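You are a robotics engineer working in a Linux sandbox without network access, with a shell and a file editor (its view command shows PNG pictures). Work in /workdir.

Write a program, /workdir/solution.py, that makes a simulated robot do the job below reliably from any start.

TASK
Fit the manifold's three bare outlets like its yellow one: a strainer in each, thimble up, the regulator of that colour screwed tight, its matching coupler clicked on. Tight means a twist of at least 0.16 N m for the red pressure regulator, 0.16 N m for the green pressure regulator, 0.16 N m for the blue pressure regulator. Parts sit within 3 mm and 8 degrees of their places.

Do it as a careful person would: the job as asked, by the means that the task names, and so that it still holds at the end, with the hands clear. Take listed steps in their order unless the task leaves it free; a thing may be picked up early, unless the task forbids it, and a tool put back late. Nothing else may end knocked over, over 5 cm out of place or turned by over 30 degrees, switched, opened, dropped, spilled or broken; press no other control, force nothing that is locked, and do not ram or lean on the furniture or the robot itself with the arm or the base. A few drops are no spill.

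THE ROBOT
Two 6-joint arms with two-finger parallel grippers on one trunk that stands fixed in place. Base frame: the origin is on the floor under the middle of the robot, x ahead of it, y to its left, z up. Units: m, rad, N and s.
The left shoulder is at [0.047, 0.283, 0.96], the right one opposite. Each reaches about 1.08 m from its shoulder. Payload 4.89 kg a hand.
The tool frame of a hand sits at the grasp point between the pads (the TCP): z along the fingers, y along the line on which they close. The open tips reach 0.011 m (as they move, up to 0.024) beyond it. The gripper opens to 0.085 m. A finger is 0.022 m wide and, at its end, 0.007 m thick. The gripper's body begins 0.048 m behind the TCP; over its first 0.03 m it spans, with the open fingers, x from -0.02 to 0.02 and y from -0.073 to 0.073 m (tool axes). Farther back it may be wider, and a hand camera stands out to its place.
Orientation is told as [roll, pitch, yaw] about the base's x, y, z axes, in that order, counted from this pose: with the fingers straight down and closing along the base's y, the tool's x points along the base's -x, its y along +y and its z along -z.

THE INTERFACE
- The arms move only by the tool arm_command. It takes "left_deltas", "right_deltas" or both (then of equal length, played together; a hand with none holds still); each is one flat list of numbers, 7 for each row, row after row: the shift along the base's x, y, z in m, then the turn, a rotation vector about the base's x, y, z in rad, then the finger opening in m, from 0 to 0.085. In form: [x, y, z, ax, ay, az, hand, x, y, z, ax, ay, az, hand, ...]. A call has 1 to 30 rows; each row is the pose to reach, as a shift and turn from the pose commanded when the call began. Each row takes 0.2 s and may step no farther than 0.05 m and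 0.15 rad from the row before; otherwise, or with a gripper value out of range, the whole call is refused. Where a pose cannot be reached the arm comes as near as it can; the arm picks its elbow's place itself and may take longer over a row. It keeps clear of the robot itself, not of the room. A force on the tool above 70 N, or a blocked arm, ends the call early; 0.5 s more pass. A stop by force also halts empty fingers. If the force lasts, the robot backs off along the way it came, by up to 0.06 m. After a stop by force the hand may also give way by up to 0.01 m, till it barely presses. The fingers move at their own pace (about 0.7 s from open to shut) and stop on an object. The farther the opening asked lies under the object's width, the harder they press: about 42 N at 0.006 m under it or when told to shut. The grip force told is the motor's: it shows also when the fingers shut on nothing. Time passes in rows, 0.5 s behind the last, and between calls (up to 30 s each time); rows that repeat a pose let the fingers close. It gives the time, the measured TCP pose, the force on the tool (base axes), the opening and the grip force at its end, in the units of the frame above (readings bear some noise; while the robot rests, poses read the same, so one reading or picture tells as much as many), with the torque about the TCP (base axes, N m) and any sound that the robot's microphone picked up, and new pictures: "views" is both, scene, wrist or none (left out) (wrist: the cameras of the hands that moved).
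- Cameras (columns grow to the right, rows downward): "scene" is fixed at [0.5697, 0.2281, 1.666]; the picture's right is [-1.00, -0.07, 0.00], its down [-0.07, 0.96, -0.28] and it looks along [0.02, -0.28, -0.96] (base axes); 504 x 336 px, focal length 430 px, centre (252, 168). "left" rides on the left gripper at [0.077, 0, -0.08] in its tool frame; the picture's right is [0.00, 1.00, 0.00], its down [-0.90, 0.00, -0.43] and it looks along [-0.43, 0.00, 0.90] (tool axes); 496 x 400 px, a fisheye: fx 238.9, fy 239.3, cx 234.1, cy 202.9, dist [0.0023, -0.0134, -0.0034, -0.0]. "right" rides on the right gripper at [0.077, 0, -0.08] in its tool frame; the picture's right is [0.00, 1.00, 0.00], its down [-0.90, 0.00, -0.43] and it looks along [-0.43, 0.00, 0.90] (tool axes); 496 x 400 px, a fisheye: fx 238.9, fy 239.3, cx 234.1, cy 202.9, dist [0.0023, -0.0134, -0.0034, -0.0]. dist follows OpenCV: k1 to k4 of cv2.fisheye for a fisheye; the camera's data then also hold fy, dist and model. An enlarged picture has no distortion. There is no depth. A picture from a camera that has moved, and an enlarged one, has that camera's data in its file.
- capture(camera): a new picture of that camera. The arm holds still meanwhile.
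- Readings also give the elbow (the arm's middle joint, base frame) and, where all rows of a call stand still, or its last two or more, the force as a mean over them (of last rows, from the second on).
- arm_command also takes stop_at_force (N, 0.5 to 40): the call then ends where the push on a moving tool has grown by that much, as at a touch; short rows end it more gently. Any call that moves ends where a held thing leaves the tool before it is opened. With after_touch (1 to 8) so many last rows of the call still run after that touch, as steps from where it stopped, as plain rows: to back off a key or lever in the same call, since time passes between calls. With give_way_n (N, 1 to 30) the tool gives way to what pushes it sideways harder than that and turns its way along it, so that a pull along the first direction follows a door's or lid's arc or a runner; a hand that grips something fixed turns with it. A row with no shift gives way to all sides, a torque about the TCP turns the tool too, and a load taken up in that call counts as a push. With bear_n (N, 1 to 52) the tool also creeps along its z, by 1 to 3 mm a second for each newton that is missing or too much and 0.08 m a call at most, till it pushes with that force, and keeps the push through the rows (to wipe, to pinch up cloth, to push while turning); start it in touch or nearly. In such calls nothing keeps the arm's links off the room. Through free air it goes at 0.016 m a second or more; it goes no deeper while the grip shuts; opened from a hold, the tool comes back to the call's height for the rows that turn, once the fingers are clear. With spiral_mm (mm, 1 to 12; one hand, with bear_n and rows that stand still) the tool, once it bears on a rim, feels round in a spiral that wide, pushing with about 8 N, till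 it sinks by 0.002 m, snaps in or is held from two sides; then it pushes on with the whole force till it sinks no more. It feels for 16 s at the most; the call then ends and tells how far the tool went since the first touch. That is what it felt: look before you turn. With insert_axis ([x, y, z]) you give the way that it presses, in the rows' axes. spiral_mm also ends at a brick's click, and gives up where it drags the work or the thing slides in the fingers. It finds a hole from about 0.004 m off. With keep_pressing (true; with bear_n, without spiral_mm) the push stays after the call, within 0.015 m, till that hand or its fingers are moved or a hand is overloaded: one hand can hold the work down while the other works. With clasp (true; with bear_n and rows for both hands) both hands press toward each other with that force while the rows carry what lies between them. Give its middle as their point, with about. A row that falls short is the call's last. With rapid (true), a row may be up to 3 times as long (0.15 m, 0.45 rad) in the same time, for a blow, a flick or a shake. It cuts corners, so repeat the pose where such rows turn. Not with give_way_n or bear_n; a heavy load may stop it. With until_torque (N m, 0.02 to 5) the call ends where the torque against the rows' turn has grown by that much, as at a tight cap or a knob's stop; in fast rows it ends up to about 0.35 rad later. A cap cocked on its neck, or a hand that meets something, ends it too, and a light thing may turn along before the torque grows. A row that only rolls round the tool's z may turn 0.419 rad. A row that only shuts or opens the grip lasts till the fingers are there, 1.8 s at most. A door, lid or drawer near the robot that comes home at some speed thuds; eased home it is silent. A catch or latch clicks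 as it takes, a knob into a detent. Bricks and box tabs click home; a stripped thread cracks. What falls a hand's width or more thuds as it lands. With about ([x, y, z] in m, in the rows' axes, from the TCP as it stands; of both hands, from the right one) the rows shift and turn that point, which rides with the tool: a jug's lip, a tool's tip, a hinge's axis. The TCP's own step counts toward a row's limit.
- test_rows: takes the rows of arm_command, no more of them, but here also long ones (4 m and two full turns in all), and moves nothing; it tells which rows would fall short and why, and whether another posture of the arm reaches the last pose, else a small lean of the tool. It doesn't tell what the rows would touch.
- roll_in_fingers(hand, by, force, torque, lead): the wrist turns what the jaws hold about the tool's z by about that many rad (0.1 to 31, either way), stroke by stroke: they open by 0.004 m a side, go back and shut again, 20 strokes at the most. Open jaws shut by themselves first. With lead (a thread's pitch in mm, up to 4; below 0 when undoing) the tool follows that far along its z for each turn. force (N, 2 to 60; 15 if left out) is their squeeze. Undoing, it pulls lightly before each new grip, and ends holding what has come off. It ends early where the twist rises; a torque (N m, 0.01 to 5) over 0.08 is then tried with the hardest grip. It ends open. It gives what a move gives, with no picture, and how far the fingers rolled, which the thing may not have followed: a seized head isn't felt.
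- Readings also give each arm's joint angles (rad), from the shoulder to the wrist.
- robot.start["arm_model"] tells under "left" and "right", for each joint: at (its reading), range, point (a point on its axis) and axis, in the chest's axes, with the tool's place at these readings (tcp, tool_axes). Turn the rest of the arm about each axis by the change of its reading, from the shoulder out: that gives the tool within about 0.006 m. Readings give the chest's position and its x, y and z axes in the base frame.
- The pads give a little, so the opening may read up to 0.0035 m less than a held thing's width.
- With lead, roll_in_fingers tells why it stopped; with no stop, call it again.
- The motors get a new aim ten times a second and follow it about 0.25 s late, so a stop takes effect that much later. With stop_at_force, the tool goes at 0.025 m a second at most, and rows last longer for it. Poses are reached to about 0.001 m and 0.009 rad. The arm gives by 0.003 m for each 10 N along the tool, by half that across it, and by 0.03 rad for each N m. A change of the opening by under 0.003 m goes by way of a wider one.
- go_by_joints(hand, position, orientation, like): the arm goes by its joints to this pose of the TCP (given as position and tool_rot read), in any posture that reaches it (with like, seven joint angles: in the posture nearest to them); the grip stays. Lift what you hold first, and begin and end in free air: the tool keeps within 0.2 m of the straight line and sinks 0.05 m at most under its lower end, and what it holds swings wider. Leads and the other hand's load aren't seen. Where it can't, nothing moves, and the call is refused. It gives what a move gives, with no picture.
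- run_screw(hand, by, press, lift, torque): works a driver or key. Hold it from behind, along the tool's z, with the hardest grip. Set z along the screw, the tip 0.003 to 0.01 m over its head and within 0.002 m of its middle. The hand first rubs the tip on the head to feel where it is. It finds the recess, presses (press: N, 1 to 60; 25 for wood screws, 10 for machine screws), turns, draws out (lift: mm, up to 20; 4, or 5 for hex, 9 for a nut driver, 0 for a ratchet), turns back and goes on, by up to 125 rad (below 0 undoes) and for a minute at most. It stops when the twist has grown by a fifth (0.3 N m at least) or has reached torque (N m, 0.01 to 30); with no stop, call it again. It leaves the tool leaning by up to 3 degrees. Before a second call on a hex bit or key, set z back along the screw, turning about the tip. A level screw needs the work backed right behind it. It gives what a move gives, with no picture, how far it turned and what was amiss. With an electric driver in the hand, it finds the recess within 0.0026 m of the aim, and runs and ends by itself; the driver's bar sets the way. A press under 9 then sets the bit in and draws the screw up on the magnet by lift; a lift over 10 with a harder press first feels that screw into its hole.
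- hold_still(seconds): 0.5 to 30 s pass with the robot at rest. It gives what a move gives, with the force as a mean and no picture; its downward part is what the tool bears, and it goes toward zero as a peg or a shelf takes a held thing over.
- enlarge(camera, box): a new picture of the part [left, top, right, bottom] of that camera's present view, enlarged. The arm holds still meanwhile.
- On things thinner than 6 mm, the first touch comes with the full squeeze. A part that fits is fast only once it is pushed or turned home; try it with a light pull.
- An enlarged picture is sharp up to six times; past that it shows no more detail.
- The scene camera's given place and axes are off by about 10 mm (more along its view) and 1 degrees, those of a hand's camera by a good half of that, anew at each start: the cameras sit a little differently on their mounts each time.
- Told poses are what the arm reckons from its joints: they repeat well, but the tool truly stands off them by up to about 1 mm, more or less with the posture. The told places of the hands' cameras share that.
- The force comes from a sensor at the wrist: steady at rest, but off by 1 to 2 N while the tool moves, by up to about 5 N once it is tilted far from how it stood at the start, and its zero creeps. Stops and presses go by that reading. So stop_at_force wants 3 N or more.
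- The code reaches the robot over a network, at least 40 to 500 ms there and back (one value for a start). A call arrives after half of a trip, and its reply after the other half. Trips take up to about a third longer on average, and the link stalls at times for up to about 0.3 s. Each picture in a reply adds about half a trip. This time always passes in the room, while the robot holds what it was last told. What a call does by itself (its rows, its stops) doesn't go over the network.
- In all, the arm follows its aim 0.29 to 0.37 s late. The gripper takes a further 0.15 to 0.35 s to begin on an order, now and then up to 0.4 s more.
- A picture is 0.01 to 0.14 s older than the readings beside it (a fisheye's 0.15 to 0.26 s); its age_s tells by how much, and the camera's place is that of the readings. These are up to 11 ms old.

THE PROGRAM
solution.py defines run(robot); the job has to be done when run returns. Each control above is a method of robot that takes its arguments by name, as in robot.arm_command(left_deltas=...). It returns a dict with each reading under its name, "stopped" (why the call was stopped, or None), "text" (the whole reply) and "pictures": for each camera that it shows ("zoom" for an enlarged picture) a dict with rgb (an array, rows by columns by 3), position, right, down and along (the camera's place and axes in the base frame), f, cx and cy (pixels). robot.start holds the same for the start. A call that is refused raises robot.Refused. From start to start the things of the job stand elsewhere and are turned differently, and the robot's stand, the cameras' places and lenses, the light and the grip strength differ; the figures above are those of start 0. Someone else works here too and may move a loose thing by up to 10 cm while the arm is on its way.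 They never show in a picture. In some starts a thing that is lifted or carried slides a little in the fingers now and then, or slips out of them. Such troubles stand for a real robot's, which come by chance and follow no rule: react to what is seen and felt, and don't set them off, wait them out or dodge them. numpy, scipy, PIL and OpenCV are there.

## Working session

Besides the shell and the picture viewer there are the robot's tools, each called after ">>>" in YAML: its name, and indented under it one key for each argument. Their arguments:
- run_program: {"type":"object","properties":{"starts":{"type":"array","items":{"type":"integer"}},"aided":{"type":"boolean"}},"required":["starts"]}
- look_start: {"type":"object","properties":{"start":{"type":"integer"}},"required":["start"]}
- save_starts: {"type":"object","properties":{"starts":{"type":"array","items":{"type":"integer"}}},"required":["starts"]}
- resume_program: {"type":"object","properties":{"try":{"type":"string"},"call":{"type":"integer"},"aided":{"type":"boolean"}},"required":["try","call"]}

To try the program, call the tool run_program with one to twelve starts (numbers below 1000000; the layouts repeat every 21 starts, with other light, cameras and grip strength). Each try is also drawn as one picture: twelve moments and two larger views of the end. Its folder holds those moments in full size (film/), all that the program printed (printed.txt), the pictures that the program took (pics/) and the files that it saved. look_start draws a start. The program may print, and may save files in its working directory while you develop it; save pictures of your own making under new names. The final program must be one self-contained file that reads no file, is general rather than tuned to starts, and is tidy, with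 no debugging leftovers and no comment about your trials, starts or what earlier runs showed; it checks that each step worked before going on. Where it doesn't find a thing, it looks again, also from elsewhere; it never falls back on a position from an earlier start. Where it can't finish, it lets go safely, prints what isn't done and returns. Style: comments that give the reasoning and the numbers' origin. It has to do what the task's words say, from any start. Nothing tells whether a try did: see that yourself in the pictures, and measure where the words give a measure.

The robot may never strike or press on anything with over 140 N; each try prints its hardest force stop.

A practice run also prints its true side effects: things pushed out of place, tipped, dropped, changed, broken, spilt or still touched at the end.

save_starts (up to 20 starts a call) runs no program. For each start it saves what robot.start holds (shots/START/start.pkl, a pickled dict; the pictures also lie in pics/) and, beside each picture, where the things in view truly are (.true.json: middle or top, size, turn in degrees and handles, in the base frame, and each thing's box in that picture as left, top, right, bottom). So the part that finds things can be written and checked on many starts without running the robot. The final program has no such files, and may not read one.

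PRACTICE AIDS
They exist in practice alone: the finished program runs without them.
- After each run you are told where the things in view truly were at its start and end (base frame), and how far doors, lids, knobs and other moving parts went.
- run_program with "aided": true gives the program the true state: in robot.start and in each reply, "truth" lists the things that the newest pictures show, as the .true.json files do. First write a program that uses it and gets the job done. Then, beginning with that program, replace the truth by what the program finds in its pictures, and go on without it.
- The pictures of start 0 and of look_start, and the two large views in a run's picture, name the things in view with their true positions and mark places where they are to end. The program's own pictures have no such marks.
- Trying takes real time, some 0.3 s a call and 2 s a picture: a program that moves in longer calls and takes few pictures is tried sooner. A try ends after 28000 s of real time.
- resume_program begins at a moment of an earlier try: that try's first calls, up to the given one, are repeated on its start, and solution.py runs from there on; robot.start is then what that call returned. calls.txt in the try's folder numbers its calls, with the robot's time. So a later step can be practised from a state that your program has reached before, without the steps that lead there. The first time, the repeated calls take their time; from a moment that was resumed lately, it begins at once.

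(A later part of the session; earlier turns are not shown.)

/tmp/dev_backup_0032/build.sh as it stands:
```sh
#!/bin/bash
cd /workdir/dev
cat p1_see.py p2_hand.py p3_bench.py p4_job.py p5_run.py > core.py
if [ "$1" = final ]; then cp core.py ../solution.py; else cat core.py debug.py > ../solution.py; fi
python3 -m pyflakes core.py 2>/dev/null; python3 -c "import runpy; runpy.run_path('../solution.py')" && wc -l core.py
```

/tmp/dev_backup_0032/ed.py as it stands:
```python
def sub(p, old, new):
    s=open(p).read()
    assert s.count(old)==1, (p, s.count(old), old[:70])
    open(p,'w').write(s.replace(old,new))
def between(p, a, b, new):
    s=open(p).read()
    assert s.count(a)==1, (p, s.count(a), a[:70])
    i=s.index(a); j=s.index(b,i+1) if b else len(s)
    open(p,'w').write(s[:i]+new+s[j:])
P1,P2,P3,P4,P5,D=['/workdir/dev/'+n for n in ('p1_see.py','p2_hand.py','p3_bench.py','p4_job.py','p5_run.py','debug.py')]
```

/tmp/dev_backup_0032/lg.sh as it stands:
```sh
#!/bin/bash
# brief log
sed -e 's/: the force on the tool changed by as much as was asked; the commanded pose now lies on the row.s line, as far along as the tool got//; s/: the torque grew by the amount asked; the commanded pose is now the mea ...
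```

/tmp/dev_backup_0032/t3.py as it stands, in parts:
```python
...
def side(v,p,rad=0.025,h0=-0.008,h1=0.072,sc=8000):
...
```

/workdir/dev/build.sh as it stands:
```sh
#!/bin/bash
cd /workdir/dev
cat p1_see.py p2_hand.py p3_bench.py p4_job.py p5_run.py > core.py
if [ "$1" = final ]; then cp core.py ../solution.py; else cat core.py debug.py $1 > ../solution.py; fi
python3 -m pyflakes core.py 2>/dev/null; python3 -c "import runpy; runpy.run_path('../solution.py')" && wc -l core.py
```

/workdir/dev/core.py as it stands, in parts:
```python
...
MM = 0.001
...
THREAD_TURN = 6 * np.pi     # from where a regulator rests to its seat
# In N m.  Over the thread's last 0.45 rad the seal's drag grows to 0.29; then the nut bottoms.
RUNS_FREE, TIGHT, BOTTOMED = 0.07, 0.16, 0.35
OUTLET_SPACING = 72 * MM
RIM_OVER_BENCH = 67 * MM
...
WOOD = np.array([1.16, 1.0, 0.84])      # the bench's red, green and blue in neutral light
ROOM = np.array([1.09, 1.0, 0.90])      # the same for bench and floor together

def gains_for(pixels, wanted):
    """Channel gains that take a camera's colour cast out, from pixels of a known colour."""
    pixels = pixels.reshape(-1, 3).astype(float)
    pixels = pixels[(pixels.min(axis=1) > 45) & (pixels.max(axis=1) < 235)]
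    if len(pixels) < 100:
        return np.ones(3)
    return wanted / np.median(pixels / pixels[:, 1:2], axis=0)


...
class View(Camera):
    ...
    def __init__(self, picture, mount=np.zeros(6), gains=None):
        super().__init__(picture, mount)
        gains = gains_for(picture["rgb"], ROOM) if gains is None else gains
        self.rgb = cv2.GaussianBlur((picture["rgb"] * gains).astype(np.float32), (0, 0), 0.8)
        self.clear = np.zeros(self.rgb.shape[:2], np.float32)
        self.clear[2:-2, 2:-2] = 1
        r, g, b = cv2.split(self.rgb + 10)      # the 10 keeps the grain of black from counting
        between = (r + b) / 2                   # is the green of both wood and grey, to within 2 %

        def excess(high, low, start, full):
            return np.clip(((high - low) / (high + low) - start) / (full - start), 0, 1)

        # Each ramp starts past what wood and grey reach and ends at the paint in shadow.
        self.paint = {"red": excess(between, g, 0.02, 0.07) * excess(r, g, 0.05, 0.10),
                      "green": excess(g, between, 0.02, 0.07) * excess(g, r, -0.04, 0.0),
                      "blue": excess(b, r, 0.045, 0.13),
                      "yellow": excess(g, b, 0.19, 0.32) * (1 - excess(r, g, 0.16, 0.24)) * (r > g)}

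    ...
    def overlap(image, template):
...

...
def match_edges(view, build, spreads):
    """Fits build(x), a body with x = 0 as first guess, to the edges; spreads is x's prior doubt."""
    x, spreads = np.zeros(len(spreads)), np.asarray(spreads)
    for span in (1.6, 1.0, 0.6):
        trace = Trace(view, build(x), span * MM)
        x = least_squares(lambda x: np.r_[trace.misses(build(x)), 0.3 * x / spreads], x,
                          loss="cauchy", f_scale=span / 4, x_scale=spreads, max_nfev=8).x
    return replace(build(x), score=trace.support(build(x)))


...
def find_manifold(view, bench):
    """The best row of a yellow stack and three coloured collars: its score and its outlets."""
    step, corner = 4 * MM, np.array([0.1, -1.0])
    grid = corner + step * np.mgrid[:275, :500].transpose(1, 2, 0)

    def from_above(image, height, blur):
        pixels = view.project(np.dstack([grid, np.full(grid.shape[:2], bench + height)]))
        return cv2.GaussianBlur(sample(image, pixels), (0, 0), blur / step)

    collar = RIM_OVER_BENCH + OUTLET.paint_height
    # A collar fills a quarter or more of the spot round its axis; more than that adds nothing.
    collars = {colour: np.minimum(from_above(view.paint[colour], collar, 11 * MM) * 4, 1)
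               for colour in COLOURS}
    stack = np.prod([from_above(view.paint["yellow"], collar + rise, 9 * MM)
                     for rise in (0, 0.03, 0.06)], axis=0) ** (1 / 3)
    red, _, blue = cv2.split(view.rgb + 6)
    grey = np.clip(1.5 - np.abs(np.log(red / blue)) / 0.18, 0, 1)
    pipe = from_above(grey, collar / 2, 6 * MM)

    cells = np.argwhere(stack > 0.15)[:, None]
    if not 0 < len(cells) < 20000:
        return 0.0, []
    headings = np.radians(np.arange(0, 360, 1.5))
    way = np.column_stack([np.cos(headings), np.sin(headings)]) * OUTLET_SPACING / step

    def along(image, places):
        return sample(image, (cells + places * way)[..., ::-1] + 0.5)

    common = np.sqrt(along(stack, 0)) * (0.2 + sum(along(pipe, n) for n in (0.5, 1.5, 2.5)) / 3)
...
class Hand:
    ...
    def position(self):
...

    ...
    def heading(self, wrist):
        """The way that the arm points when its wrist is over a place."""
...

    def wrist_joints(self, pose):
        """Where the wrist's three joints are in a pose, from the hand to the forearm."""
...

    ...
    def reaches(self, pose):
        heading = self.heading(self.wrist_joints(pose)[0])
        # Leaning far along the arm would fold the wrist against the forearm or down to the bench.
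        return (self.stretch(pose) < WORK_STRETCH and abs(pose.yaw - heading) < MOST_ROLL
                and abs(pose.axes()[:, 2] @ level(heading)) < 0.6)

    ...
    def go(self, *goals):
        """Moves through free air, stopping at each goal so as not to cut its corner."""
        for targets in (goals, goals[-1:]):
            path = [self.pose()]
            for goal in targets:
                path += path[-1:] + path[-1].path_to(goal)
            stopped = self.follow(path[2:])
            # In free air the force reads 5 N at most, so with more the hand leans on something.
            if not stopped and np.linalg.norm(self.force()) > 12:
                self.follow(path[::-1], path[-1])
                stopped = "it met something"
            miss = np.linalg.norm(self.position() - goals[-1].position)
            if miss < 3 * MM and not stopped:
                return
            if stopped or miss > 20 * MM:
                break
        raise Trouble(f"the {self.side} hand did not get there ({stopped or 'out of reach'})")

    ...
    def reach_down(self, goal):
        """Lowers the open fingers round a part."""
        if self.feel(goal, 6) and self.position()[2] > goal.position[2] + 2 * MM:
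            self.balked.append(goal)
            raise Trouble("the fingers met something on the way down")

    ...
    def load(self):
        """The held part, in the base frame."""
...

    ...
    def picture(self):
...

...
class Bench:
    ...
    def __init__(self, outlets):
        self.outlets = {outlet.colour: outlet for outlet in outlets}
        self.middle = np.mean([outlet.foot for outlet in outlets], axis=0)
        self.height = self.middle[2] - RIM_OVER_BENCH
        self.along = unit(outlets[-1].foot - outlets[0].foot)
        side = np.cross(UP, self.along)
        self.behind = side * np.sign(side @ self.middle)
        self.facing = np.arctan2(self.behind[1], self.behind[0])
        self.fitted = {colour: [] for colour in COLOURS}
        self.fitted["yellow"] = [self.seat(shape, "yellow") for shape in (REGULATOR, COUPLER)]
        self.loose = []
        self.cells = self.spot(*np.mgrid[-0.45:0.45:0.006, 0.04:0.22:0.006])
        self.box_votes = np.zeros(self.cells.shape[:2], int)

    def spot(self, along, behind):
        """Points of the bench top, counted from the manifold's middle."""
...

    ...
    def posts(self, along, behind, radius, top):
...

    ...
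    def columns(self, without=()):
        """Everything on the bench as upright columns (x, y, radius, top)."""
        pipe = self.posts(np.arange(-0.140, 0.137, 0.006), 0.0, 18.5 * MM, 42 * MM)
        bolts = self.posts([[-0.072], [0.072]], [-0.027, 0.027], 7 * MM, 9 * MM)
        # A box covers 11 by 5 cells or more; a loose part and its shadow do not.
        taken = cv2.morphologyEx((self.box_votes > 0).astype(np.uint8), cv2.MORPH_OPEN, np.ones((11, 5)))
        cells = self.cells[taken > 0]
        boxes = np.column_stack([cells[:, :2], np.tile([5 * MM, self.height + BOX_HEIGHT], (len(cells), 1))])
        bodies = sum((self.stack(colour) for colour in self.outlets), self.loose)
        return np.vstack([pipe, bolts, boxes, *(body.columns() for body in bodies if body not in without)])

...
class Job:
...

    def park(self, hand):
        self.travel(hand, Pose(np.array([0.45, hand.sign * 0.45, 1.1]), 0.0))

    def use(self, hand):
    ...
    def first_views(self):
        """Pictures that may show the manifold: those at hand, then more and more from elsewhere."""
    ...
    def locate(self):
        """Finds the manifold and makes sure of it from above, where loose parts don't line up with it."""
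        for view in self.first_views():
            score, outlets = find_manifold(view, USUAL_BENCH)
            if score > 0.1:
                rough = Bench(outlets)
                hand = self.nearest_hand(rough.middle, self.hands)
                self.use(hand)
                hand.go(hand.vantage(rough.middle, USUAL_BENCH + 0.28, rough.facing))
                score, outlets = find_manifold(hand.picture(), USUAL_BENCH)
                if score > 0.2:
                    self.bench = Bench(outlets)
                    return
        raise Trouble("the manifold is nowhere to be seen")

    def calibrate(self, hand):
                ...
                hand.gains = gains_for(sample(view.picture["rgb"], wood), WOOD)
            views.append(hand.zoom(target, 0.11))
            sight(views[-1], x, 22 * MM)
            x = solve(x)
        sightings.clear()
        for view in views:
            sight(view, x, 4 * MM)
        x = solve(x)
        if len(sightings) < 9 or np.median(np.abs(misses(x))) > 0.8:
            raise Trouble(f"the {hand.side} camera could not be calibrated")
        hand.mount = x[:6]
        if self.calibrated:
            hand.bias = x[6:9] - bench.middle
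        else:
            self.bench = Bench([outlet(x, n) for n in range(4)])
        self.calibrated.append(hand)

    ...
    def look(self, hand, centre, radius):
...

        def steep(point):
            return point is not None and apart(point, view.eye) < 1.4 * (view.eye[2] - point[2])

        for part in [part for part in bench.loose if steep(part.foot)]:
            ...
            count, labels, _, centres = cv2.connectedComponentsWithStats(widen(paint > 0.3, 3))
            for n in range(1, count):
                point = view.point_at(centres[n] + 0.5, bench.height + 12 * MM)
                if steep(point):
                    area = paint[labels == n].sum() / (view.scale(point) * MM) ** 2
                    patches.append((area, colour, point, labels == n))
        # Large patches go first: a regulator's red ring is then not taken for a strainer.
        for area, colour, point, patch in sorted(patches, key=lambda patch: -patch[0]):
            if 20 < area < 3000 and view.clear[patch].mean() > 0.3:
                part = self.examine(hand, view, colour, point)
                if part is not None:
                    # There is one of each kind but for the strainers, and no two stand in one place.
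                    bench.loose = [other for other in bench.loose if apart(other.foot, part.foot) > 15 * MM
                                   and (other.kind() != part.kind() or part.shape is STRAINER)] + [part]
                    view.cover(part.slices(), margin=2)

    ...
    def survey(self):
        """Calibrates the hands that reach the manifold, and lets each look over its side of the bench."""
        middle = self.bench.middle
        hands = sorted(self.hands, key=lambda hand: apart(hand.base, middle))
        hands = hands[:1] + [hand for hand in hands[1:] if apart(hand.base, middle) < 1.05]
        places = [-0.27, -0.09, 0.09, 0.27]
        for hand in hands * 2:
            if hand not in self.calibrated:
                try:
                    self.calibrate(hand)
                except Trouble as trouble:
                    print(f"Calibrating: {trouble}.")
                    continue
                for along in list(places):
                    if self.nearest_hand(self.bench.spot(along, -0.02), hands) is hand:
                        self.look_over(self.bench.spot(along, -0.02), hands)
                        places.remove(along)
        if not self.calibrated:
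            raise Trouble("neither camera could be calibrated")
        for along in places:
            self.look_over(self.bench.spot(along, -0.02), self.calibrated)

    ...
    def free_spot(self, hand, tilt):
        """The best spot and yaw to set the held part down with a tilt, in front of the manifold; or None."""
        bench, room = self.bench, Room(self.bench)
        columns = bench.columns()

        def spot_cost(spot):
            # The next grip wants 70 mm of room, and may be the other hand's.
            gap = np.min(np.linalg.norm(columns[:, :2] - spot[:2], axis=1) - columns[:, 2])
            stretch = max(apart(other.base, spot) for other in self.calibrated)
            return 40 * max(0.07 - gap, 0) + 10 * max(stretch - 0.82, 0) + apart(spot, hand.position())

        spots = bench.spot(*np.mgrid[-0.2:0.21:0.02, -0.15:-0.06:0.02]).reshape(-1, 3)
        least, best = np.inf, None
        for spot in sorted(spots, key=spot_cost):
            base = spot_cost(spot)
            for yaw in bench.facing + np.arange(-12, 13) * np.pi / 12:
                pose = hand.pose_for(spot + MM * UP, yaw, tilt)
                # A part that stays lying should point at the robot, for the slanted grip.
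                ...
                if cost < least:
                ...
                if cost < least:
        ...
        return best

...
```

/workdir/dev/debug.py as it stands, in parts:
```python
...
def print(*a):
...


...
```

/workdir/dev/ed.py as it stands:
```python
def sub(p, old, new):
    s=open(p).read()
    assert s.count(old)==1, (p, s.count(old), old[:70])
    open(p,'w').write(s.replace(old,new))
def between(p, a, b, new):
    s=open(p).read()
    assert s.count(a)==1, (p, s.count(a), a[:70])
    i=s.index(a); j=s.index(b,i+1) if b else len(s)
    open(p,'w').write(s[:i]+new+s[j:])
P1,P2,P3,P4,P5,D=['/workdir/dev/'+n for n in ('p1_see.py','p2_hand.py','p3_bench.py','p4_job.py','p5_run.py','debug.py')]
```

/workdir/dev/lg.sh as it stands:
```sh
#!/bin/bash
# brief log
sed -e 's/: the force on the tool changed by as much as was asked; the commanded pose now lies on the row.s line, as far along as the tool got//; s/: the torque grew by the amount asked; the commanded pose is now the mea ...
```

```bash
cd /workdir; dev/lg.sh 033_start77 | awk '/^\[ *(12[5-9]|1[3-7][0-9])\./' | grep -E "look|FIT|search|exam" | cut -c1-200 | head -14; echo; dev/lg.sh 033_start78 | awk '/^\[ *(1[4-9][0-9])\./' | grep -E "look|FIT|search|exam"| cut -c1-200 | head -14; grep -n "" runs/033_start77/calls.txt | sed -n 78,84p | cut -c1-200; grep -n "" runs/033_start78/calls.txt | sed -n 75,82p | cut -c1-200; echo; dev/lg.sh 033_start86 | grep -E "FIT|relay|strokes|twist|screw" | cut -c1-200
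```

```text
[ 145.9 #102] == search [(<<run_path>.Shape object at 0x7f990a99c590>, 'red')]
[ 154.8 #107]    exam pic 107 red strainer [838.3 -73.3 720.7] ax s0.84 c0.93 d[-1.  -0.4  0. ] | red coupler [843.1 -71.9 720.7] ax s0.21 c0.63 d[-0.1 -0.2  0. ] | red regulator [842.2 -75.4 720.7] a
[ 154.8 #107] look right gr(767,190); rc(714,269); gc(797,-55); br(931,-20); bc(950,-203); rr(724,-230); rs(838,-73)
[ 154.8 #108] look right gr(767,190); rc(714,269); gc(797,-55); br(931,-20); bc(950,-203); rr(724,-230); rs(838,-73)
[ 154.8 #108] === FIT red strainer [838.3 -73.3 720.7] ax s0.84 -> green right cost 1.8 h8 tilt 0.10 aside 0 yaws 0.00 0.13
[ 158.8 #110] look right gr(767,190); rc(714,269); gc(797,-55); br(931,-20); bc(950,-203); rr(724,-230); rs(838,-73)

[ 158.8 #95] == search [(<<run_path>.Shape object at 0x7fa3b2b10590>, 'red')]
[ 162.6 #99]    exam pic 99 red strainer [ 854.9 -265.1  720.7] ax s0.72 c0.94 d[-0.2  0.7  0. ] | red coupler [ 856.  -269.9  720.7] ax s0.13 c0.50 d[-0.5  0.3 -0. ] | red regulator [ 859.1 -268.1  7
[ 162.6 #99] look right gr(748,-160); gc(708,-87); bc(724,-247); br(802,44); rr(690,70); rc(856,158); rs(855,-265)
[ 162.6 #100] look right gr(748,-160); gc(708,-87); bc(724,-247); br(802,44); rr(690,70); rc(856,158); rs(855,-265)
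[ 162.6 #100] === FIT red strainer [ 854.9 -265.1  720.7] ax s0.72 -> blue right cost 0.3 h8 tilt 0.00 aside 0 yaws 0.40 0.00
[ 167.6 #102] look right gr(748,-160); gc(708,-87); bc(724,-247); br(802,44); rr(690,70); rc(856,158); rs(855,-265)
[ 190.2 #116] === FIT green regulator [ 747.9 -160.3  720.7] ax s0.73 -> green right cost 0.0 h18 tilt 0.00 aside 0 yaws 0.00 0.00
[ 196.5 #120] look right gr(748,-160); gc(708,-87); bc(724,-247); br(802,44); rr(690,70); rc(856,158)
78:78 103.6 s arm_command
79:79 103.7 s enlarge
80:80 104.1 s enlarge
81:81 105.6 s arm_command
82:82 109.5 s arm_command
83:83 111.4 s arm_command
84:84 113.1 s arm_command
75:75 123.0 s arm_command
76:76 123.3 s enlarge
77:77 124.0 s enlarge
78:78 125.8 s arm_command
79:79 129.9 s arm_command
80:80 132.3 s arm_command
81:81 134.2 s arm_command
82:82 138.1 s arm_command

[  75.0 #58] === FIT red strainer [ 734.6 -143.9  720.7] ax s0.73 -> blue right cost 1.0 h8 tilt 0.10 aside 0 yaws -0.00 -0.00
[ 109.4 #74] === FIT red strainer [789.4 -98.3 720.7] ax s0.85 -> green right cost 1.1 h8 tilt 0.20 aside 0 yaws 0.13 -0.00
[ 140.2 #92] === FIT red strainer [812.7 296.9 720.7] ax s0.81 -> red left cost 2.2 h8 tilt 0.30 aside 0 yaws -0.00 0.13
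[ 171.4 #107] === FIT green regulator [871.7 198.3 720.7] ax s0.79 -> green left cost 2.0 h18 tilt 0.40 aside 0 yaws -0.00 -0.00
[ 202.0 #123] == screw ['green']
[ 202.0 #123]    strokes right 0.3 1.31 -0.52
[ 380.5 #189] === FIT red regulator [746.6  95.  720.7] ax s0.72 -> red right cost 2.1 h18 tilt 0.30 aside 0 yaws -0.00 0.26
[ 410.8 #206] == screw ['red']
[ 410.8 #206]    strokes right 0.4 0.39 -0.13
[ 741.4 #371] == relay ['blue regulator [938.5 174.3 720.7] ax s0.78']
[ 773.2 #386] === FIT blue regulator [774.7  69.7 720.7] ax s0.81 -> blue right cost 1.3 h18 tilt 0.10 aside 0 yaws -0.00 0.39
[ 811.6 #405] == screw ['blue']
[ 811.6 #405]    strokes right 0.2 1.44 -0.79
[1001.9 #482] === FIT green coupler [ 853.2 -184.3  720.7] ax s0.85 -> green right cost 1.0 h5 tilt 0.20 aside 0 yaws -0.00 -0.00
[1041.5 #505] === FIT red coupler [769.  -25.9 720.7] ax s0.73 -> red right cost 1.7 h5 tilt 0.30 aside 0 yaws -0.00 0.26
[1090.7 #529] === FIT blue coupler [885.9 -35.6 720.7] ax s0.70 -> blue right cost 3.1 h5 tilt 0.40 aside 0 yaws -0.00 -0.00
```

```bash
cd /workdir; grep -h -i "manifold" runs/03[03]_*/log.txt runs/028_*/log.txt | cut -c1-110 | awk '{$1="";$2="";$3=""; print}' | cut -c1-70 | head -40; sed -n 80,200p dev/debug.py | cut -c1-170 | grep -n -i -E "manifold|calib" 
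```

```text
   manifold 0.00 []
   manifold 0.64 [('yellow', array([0.82 , 0.148, 0.787])), ('blue', a
   manifold 0.79 [('yellow', array([0.816, 0.152, 0.787])), ('blue', a
   manifold 0.45 [('yellow', array([0.576, 0.188, 0.787])), ('blue', a
   manifold 0.85 [('yellow', array([0.564, 0.2 , 0.787])), ('blue', ar
   manifold 0.00 [('yellow', array([0.776, 0.112, 0.787])), ('blue', a
   manifold 0.00 []
   manifold 0.85 [('yellow', array([0.772, 0.104, 0.787])), ('blue', a
   manifold 0.85 [('yellow', array([0.772, 0.096, 0.787])), ('blue', a
   manifold 0.00 []
   manifold 0.00 []
   manifold 0.03 [('yellow', array([0.936, 0.116, 0.787])), ('red', ar
   manifold 0.96 [('yellow', array([0.932, 0.1 , 0.787])), ('blue', ar
   manifold 0.91 [('yellow', array([0.924, 0.096, 0.787])), ('blue', a
   manifold 0.54 [('yellow', array([0.712, 0.04 , 0.787])), ('blue', a
   manifold 0.86 [('yellow', array([0.724, 0.048, 0.787])), ('blue', a
   manifold 0.81 [('yellow', array([0.732, 0.06 , 0.787])), ('blue', a
   manifold 0.79 [('yellow', array([0.716, 0.044, 0.787])), ('blue', a
   manifold 0.30 [('yellow', array([0.84 , 0.148, 0.787])), ('blue', a
   manifold 0.81 [('yellow', array([0.82 , 0.148, 0.787])), ('blue', a
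   manifold 0.59 [('yellow', array([ 0.804, -0.036, 0.787])), ('blue',
   manifold 0.84 [('yellow', array([ 0.82 , -0.004, 0.787])), ('blue',
   manifold 0.48 [('yellow', array([0.812, 0.108, 0.787])), ('blue', a
   manifold 0.83 [('yellow', array([0.828, 0.1 , 0.787])), ('blue', ar
   manifold 0.00 []
   manifold 0.73 [('yellow', array([0.82 , 0.16 , 0.787])), ('blue', a
   manifold 0.83 [('yellow', array([0.816, 0.148, 0.787])), ('blue', a
   manifold 0.00 []
   manifold 0.00 [('yellow', array([0.824, 0.156, 0.787])), ('blue', a
   manifold 0.00 []
   manifold 0.85 [('yellow', array([0.816, 0.148, 0.787])), ('blue', a
   manifold 0.79 [('yellow', array([0.82 , 0.144, 0.787])), ('blue', a
   manifold 0.60 [('yellow', array([0.748, 0.004, 0.787])), ('blue', a
   manifold 0.90 [('yellow', array([0.776, 0. , 0.787])), ('blue', arr
   manifold 0.40 [('yellow', array([0.852, 0.152, 0.787])), ('blue', a
   manifold 0.92 [('yellow', array([0.872, 0.144, 0.787])), ('blue', a
   manifold 0.00 []
   manifold 0.78 [('yellow', array([0.872, 0.044, 0.787])), ('blue', a
   manifold 0.89 [('yellow', array([0.872, 0.044, 0.787])), ('blue', a
   manifold 0.93 [('yellow', array([0.784, 0.2 , 0.787])), ('blue', ar
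36:_find = find_manifold
37:def find_manifold(view, bench):
38:    r = _find(view, bench); log("manifold %.2f" % r[0], [(o.colour, o.foot) for o in r[1]][::3]); return r
53:_wrap(Job, "calibrate", lambda s, r, h: (_flush("cal"), log("calibrated", h.side, "mount", np.round(h.mount * 1000, 1), "bias", np.round(h.bias * 1000, 1), "middle", s.be
```

```bash
cd /workdir/dev; python3 - <<'E'
from ed import *
sub(P1, """ROOM = np.array([1.09, 1.0, 0.90])      # the same for bench and floor together""",
        """SCENE = np.array([1.09, 1.0, 0.90])     # the same for bench and floor together""")
sub(P1, 'gains_for(picture["rgb"], ROOM)', 'gains_for(picture["rgb"], SCENE)')
sub(P1, """    pixels = pixels.reshape(-1, 3).astype(float)
""", """    pixels = pixels.reshape(-1, 3).astype(float)
    # Dark pixels are mostly grain, and bright ones are clipped.
""")
sub(P1, """    x, spreads = np.zeros(len(spreads)), np.asarray(spreads)
""", """    x, spreads = np.zeros(len(spreads)), np.asarray(spreads)
    # The colour puts a body right to within about 1.5 mm, and an edge is found to about 0.3 mm.
""")
sub(P1, """    step, corner = 4 * MM, np.array([0.1, -1.0])
""", """    # The grid covers all that the arms reach: 0.1 to 1.2 m ahead and 1 m to either side.
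    step, corner = 4 * MM, np.array([0.1, -1.0])
""")
sub(P1, """    cells = np.argwhere(stack > 0.15)[:, None]
""", """    # Every yellow cell is tried as the row's end; a picture that is yellow all over tells nothing.
    cells = np.argwhere(stack > 0.15)[:, None]
""")
sub(P1, """# In N m.  Over the thread's last 0.45 rad the seal's drag grows to 0.29; then the nut bottoms.
RUNS_FREE, TIGHT, BOTTOMED = 0.07, 0.16, 0.35
""", """# In N m; TIGHT is the task's.  Over the thread's last 0.45 rad the seal's drag grows to 0.29, then the nut bottoms.
RUNS_FREE, TIGHT, BOTTOMED = 0.07, 0.16, 0.35
# The manifold's sizes, measured like the sections.
""")
sub(P2, """        heading = self.heading(self.wrist_joints(pose)[0])
""", """        heading = self.heading(self.wrist_joints(pose)[0])
""")
sub(P2, """            miss = np.linalg.norm(self.position() - goals[-1].position)
""", """            # Poses are reached to about 1 mm; a near miss gets a second go, a far one is out of reach.
            miss = np.linalg.norm(self.position() - goals[-1].position)
""")
sub(P2, """        \"\"\"Lowers the open fingers round a part.\"\"\"
""", """        \"\"\"Lowers the open fingers round a part; 6 N is well over the 2 N that the force is off in motion.\"\"\"
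""")
sub(P3, """        self.cells = self.spot(""", """        # Boxes are looked for on the strip behind the manifold that a hand sweeps, in cells of 6 mm.
        self.cells = self.spot(""")
sub(P3, """        pipe = self.posts(""", """        # The pipe and the bolts of its two clamps were measured in pictures, like the parts.
        pipe = self.posts(""")
sub(P4, """    def park(self, hand):
""", """    def park(self, hand):
        \"\"\"Draws a hand back in front of its own shoulder, high over the bench and out of the other's way.\"\"\"
""")
sub(P4, """        for view in self.first_views():
            score, outlets""", """        # The manifold scores 0.3 or more from afar and 0.8 from above; a chance row of colours far less.
        for view in self.first_views():
            score, outlets""")
sub(P4, """        if len(sightings) < 9 or""", """        # Half of the 18 sightings fix the ten unknowns, if they agree to twice the arm's own error.
        if len(sightings) < 9 or""")
sub(P4, """        def steep(point):
            return""", """        def steep(point):
            # More than 55 degrees from straight down, the parts are small and hide one another.
            return""")
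sub(P4, """            if 20 < area < 3000 and""", """            # In square mm: from a glimpse of a strainer's ring to two regulators side by side.
            if 20 < area < 3000 and""")
sub(P4, """        hands = hands[:1] + [hand""", """        # Farther off than 1.05 m an arm reaches none of the parts.  A look takes in 0.25 m, so these overlap.
        hands = hands[:1] + [hand""")
sub(P4, """        spots = bench.spot(*np.mgrid[-0.2:0.21""", """        # The parts stand up to 0.15 m in front of the pipe, so the bench is known to reach that far.
        spots = bench.spot(*np.mgrid[-0.2:0.21""")
E
./build.sh; awk 'length>119' core.py; grep -n -i -E "start [0-9]|trial|earlier|run[s]? show|debug|todo" core.py; python3 - <<'E'
import pickle,glob,json,numpy as np
# how far in front of the pipe do parts stand? (check the comment)
import runpy
L=pickle.load(open('/workdir/dev/lay.pkl','rb'))
print(type(L), (list(L.items())[0] if isinstance(L,dict) else L[0]))
E
```

```text
1688 core.py
<class 'dict'> (0, {'outlets': [array([0.772, 0.112, 0.787]), array([0.772, 0.04 , 0.787]), array([ 0.772, -0.032,  0.787]), array([ 0.772, -0.104,  0.787])], 'heading': np.float64(4.71238898038469), 'things': [{'name': 'thimble strainer', 'centre': [0.686, 0.245, 0.731], 'size': [0.019, 0.019, 0.022], 'yaw': 5.0, 'tilt': 0, 'foot_top_z': [0.72, 0.742], 'box': [372, 194, 380, 202]}, {'name': 'thimble strainer', 'centre': [0.742, 0.016, 0.731], 'size': [0.019, 0.019, 0.022], 'yaw': -27.0, 'tilt': 0, 'foot_top_z': [0.72, 0.742], 'box': [285, 213, 292, 224]}, {'name': 'thimble strainer', 'centre': [0.605, 0.153, 0.731], 'size': [0.019, 0.019, 0.022], 'yaw': -29.0, 'tilt': 0, 'foot_top_z': [0.72, 0.742], 'box': [345, 161, 356, 169]}, {'name': 'red pressure regulator', 'centre': [0.617, -0.134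, 0.752], 'size': [0.035, 0.035, 0.064], 'yaw': -59.0, 'tilt': 0, 'foot_top_z': [0.72, 0.785], 'box': [216, 158, 233, 179]}, {'name': 'red hose coupler', 'centre': [0.691, 0.17, 0.744], 'size': [0.028, 0.028, 0.049], 'yaw': 37.0, 'tilt': 0, 'foot_top_z': [0.72, 0.769], 'box': [344, 193, 360, 209]}, {'name': 'green pressure regulator', 'centre': [0.694, -0.044, 0.752], 'size': [0.035, 0.035, 0.064], 'yaw': -22.0, 'tilt': 0, 'foot_top_z': [0.72, 0.785], 'box': [256, 191, 273, 213]}, {'name': 'green hose coupler', 'centre': [0.62, -0.207, 0.744], 'size': [0.028, 0.028, 0.049], 'yaw': 42.0, 'tilt': 0, 'foot_top_z': [0.72, 0.769], 'box': [184, 161, 198, 177]}, {'name': 'blue pressure regulator', 'centre': [0.634, 0.02, 0.752], 'size': [0.035, 0.035, 0.064], 'yaw': -19.0, 'tilt': 0, 'foot_top_z': [0.72, 0.785], 'box': [287, 167, 306, 188]}, {'name': 'blue hose coupler', 'centre': [0.706, 0.105, 0.744], 'size': [0.028, 0.028, 0.049], 'yaw': -174.0, 'tilt': 0, 'foot_top_z': [0.72, 0.769], 'box': [320, 198, 334, 214]}, {'name': 'red array lead', 'centre': [0.89, 0.507, 0.723], 'corners': [[0.926, 0.346, 0.723], [0.864, 0.74, 0.729], [0.864, 0.74, 0.729], [0.871, 0.347, 0.723]], 'top_z': 0.729, 'box': [403, 249, 474, 286]}], 'start': {'stopped': None, 'text': 'time_s: 0.0\nleft_position: [0.5897, 0.3593, 1.0318]\nleft_tool_rot: [0.0, 0.0, 0.0]\nleft_force: [0.0, 0.0, 0.0]\nleft_wrist_torque: [0.0, 0.0, 0.0]\nleft_width: 0.0853\nleft_finger_force: 0.0\nleft_joint angles: [-0.14, 0.093, 0.0, 1.759, 1.854, 1.571, -0.14]\nleft_elbow: [0.1003, 0.419, 1.3829]\nright_position: [0.5498, -0.1074, 1.1317]\nright_tool_rot: [0.0, 0.0, 0.0]\nright_force: [0.0, 0.0, 0.0]\nright_wrist_torque: [0.0, 0.0, 0.0]\nright_width: 0.0853\nright_finger_force: 0.0\nright_joint angles: [0.335, 0.173, 0.0, 1.41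, 1.583, 1.571, 0.335]\nright_elbow: [0.1269, -0.3888, 1.379]\nchest position: [-0.0, -0.0002, 0.9601]\nchest axes: [[1.0, 0.0, 0.0], [0.0, 1.0, 0.0], [0.0, 0.0, 1.0]]', 'time_s': 0.0, 'left_position': [0.5897, 0.3593, 1.0318], 'left_tool_rot': [0.0, 0.0, 0.0], 'left_force': [0.0, 0.0, 0.0], 'left_wrist_torque': [0.0, 0.0, 0.0], 'left_width': 0.0853, 'left_finger_force': 0.0, 'left_joint angles': [-0.14, 0.093, 0.0, 1.759, 1.854, 1.571, -0.14], 'left_elbow': [0.1003, 0.419, 1.3829], 'right_position': [0.5498, -0.1074, 1.1317], 'right_tool_rot': [0.0, 0.0, 0.0], 'right_force': [0.0, 0.0, 0.0], 'right_wrist_torque': [0.0, 0.0, 0.0], 'right_width': 0.0853, 'right_finger_force': 0.0, 'right_joint angles': [0.335, 0.173, 0.0, 1.41, 1.583, 1.571, 0.335], 'right_elbow': [0.1269, -0.3888, 1.379], 'chest position': [-0.0, -0.0002, 0.9601], 'chest axes': [[1.0, 0.0, 0.0], [0.0, 1.0, 0.0], [0.0, 0.0, 1.0]], 'arm_model': {'left': {'at': [-0.13963, 0.0932, 0.0, 1.75999, 1.85267, 1.57062, -0.1398], 'range': [[-2.96706, 2.96706], [-1.65806, 1.95477], [0.0, 0.0], [0.03491, 2.86234], [-1.15192, 4.76475], [-2.96706, 2.96706], [-3.05433, 3.05433]], 'point': [[0.06, 0.42, 0.0], [0.0792, 0.2833, 0.0], [0.0792, 0.2833, 0.0], [0.1001, 0.4186, 0.4232], [0.4729, 0.471, 0.3139], [0.4906, 0.3452, 0.3139], [0.5896, 0.3591, 0.2139]], 'axis': [[0.0, 0.0, -1.0], [-0.1392, 0.9903, 0.0], [0.0, 0.0, 0.0], [-0.1392, 0.9903, 0.0], [0.1392, -0.9903, 0.0], [0.9903, 0.1392, -0.0005], [0.0005, 0.0002, 1.0]], 'slides': [False, False, False, False, False, False, False], 'tcp': [0.5895, 0.3591, 0.0718], 'tool_axes': [[-1.0, 0.0001, 0.0005], [0.0001, 1.0, -0.0002], [-0.0005, -0.0002, -1.0]]}, 'right': {'at': [0.33493, 0.17314, 0.0, 1.4104, 1.58371, 1.57045, 0.33441], 'range': [[-2.96706, 2.96706], [-1.65806, 1.95477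], [0.0, 0.0], [0.03491, 2.86234], [-1.15192, 4.76475], [-2.96706, 2.96706], [-3.05433, 3.05433]], 'point': [[0.06, -0.42, 0.0], [0.0146, -0.2897, 0.0], [0.0146, -0.2897, 0.0], [0.1268, -0.3893, 0.4186], [0.497, -0.2605, 0.4137], [0.4552, -0.1405, 0.4137], [0.5497, -0.1076, 0.3137]], 'axis': [[0.0, 0.0, 1.0], [-0.3288, 0.9444, 0.0], [0.0, 0.0, 0.0], [-0.3288, 0.9444, 0.0], [0.3288, -0.9444, 0.0], [-0.9444, -0.3288, -0.0002], [0.0001, 0.0004, -1.0]], 'slides': [False, False, False, False, False, False, False], 'tcp': [0.5497, -0.1075, 0.1717], 'tool_axes': [[-1.0, -0.0006, -0.0001], [-0.0006, 1.0, 0.0004], [0.0001, 0.0004, -1.0]]}}}})
```

```bash
cd /workdir/dev; python3 - <<'E'
from ed import *
sub(P4, "        # The parts stand up to 0.15 m in front of the pipe, so the bench is known to reach that far.\n",
        "        # From 0.07 to 0.15 m in front of the pipe a part is clear of both the stacks and the bench's edge.\n")
sub(P4, "        # Farther off than 1.05 m an arm reaches none of the parts.  A look takes in 0.25 m, so these overlap.\n",
        "        # An arm that is over 1.05 m from the manifold can do no work on it.\n")
sub(P4, "        places = [-0.27, -0.09, 0.09, 0.27]\n        for hand in hands * 2:\n",
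        "        # A look takes in 0.25 m along the pipe, so these overlap.  Each hand has two tries.\n        places = [-0.27, -0.09, 0.09, 0.27]\n        for hand in hands * 2:\n")
E
./build.sh; awk 'length>119' core.py; grep -n "ROOM" *.py | head -5
```

```text
1689 core.py
```

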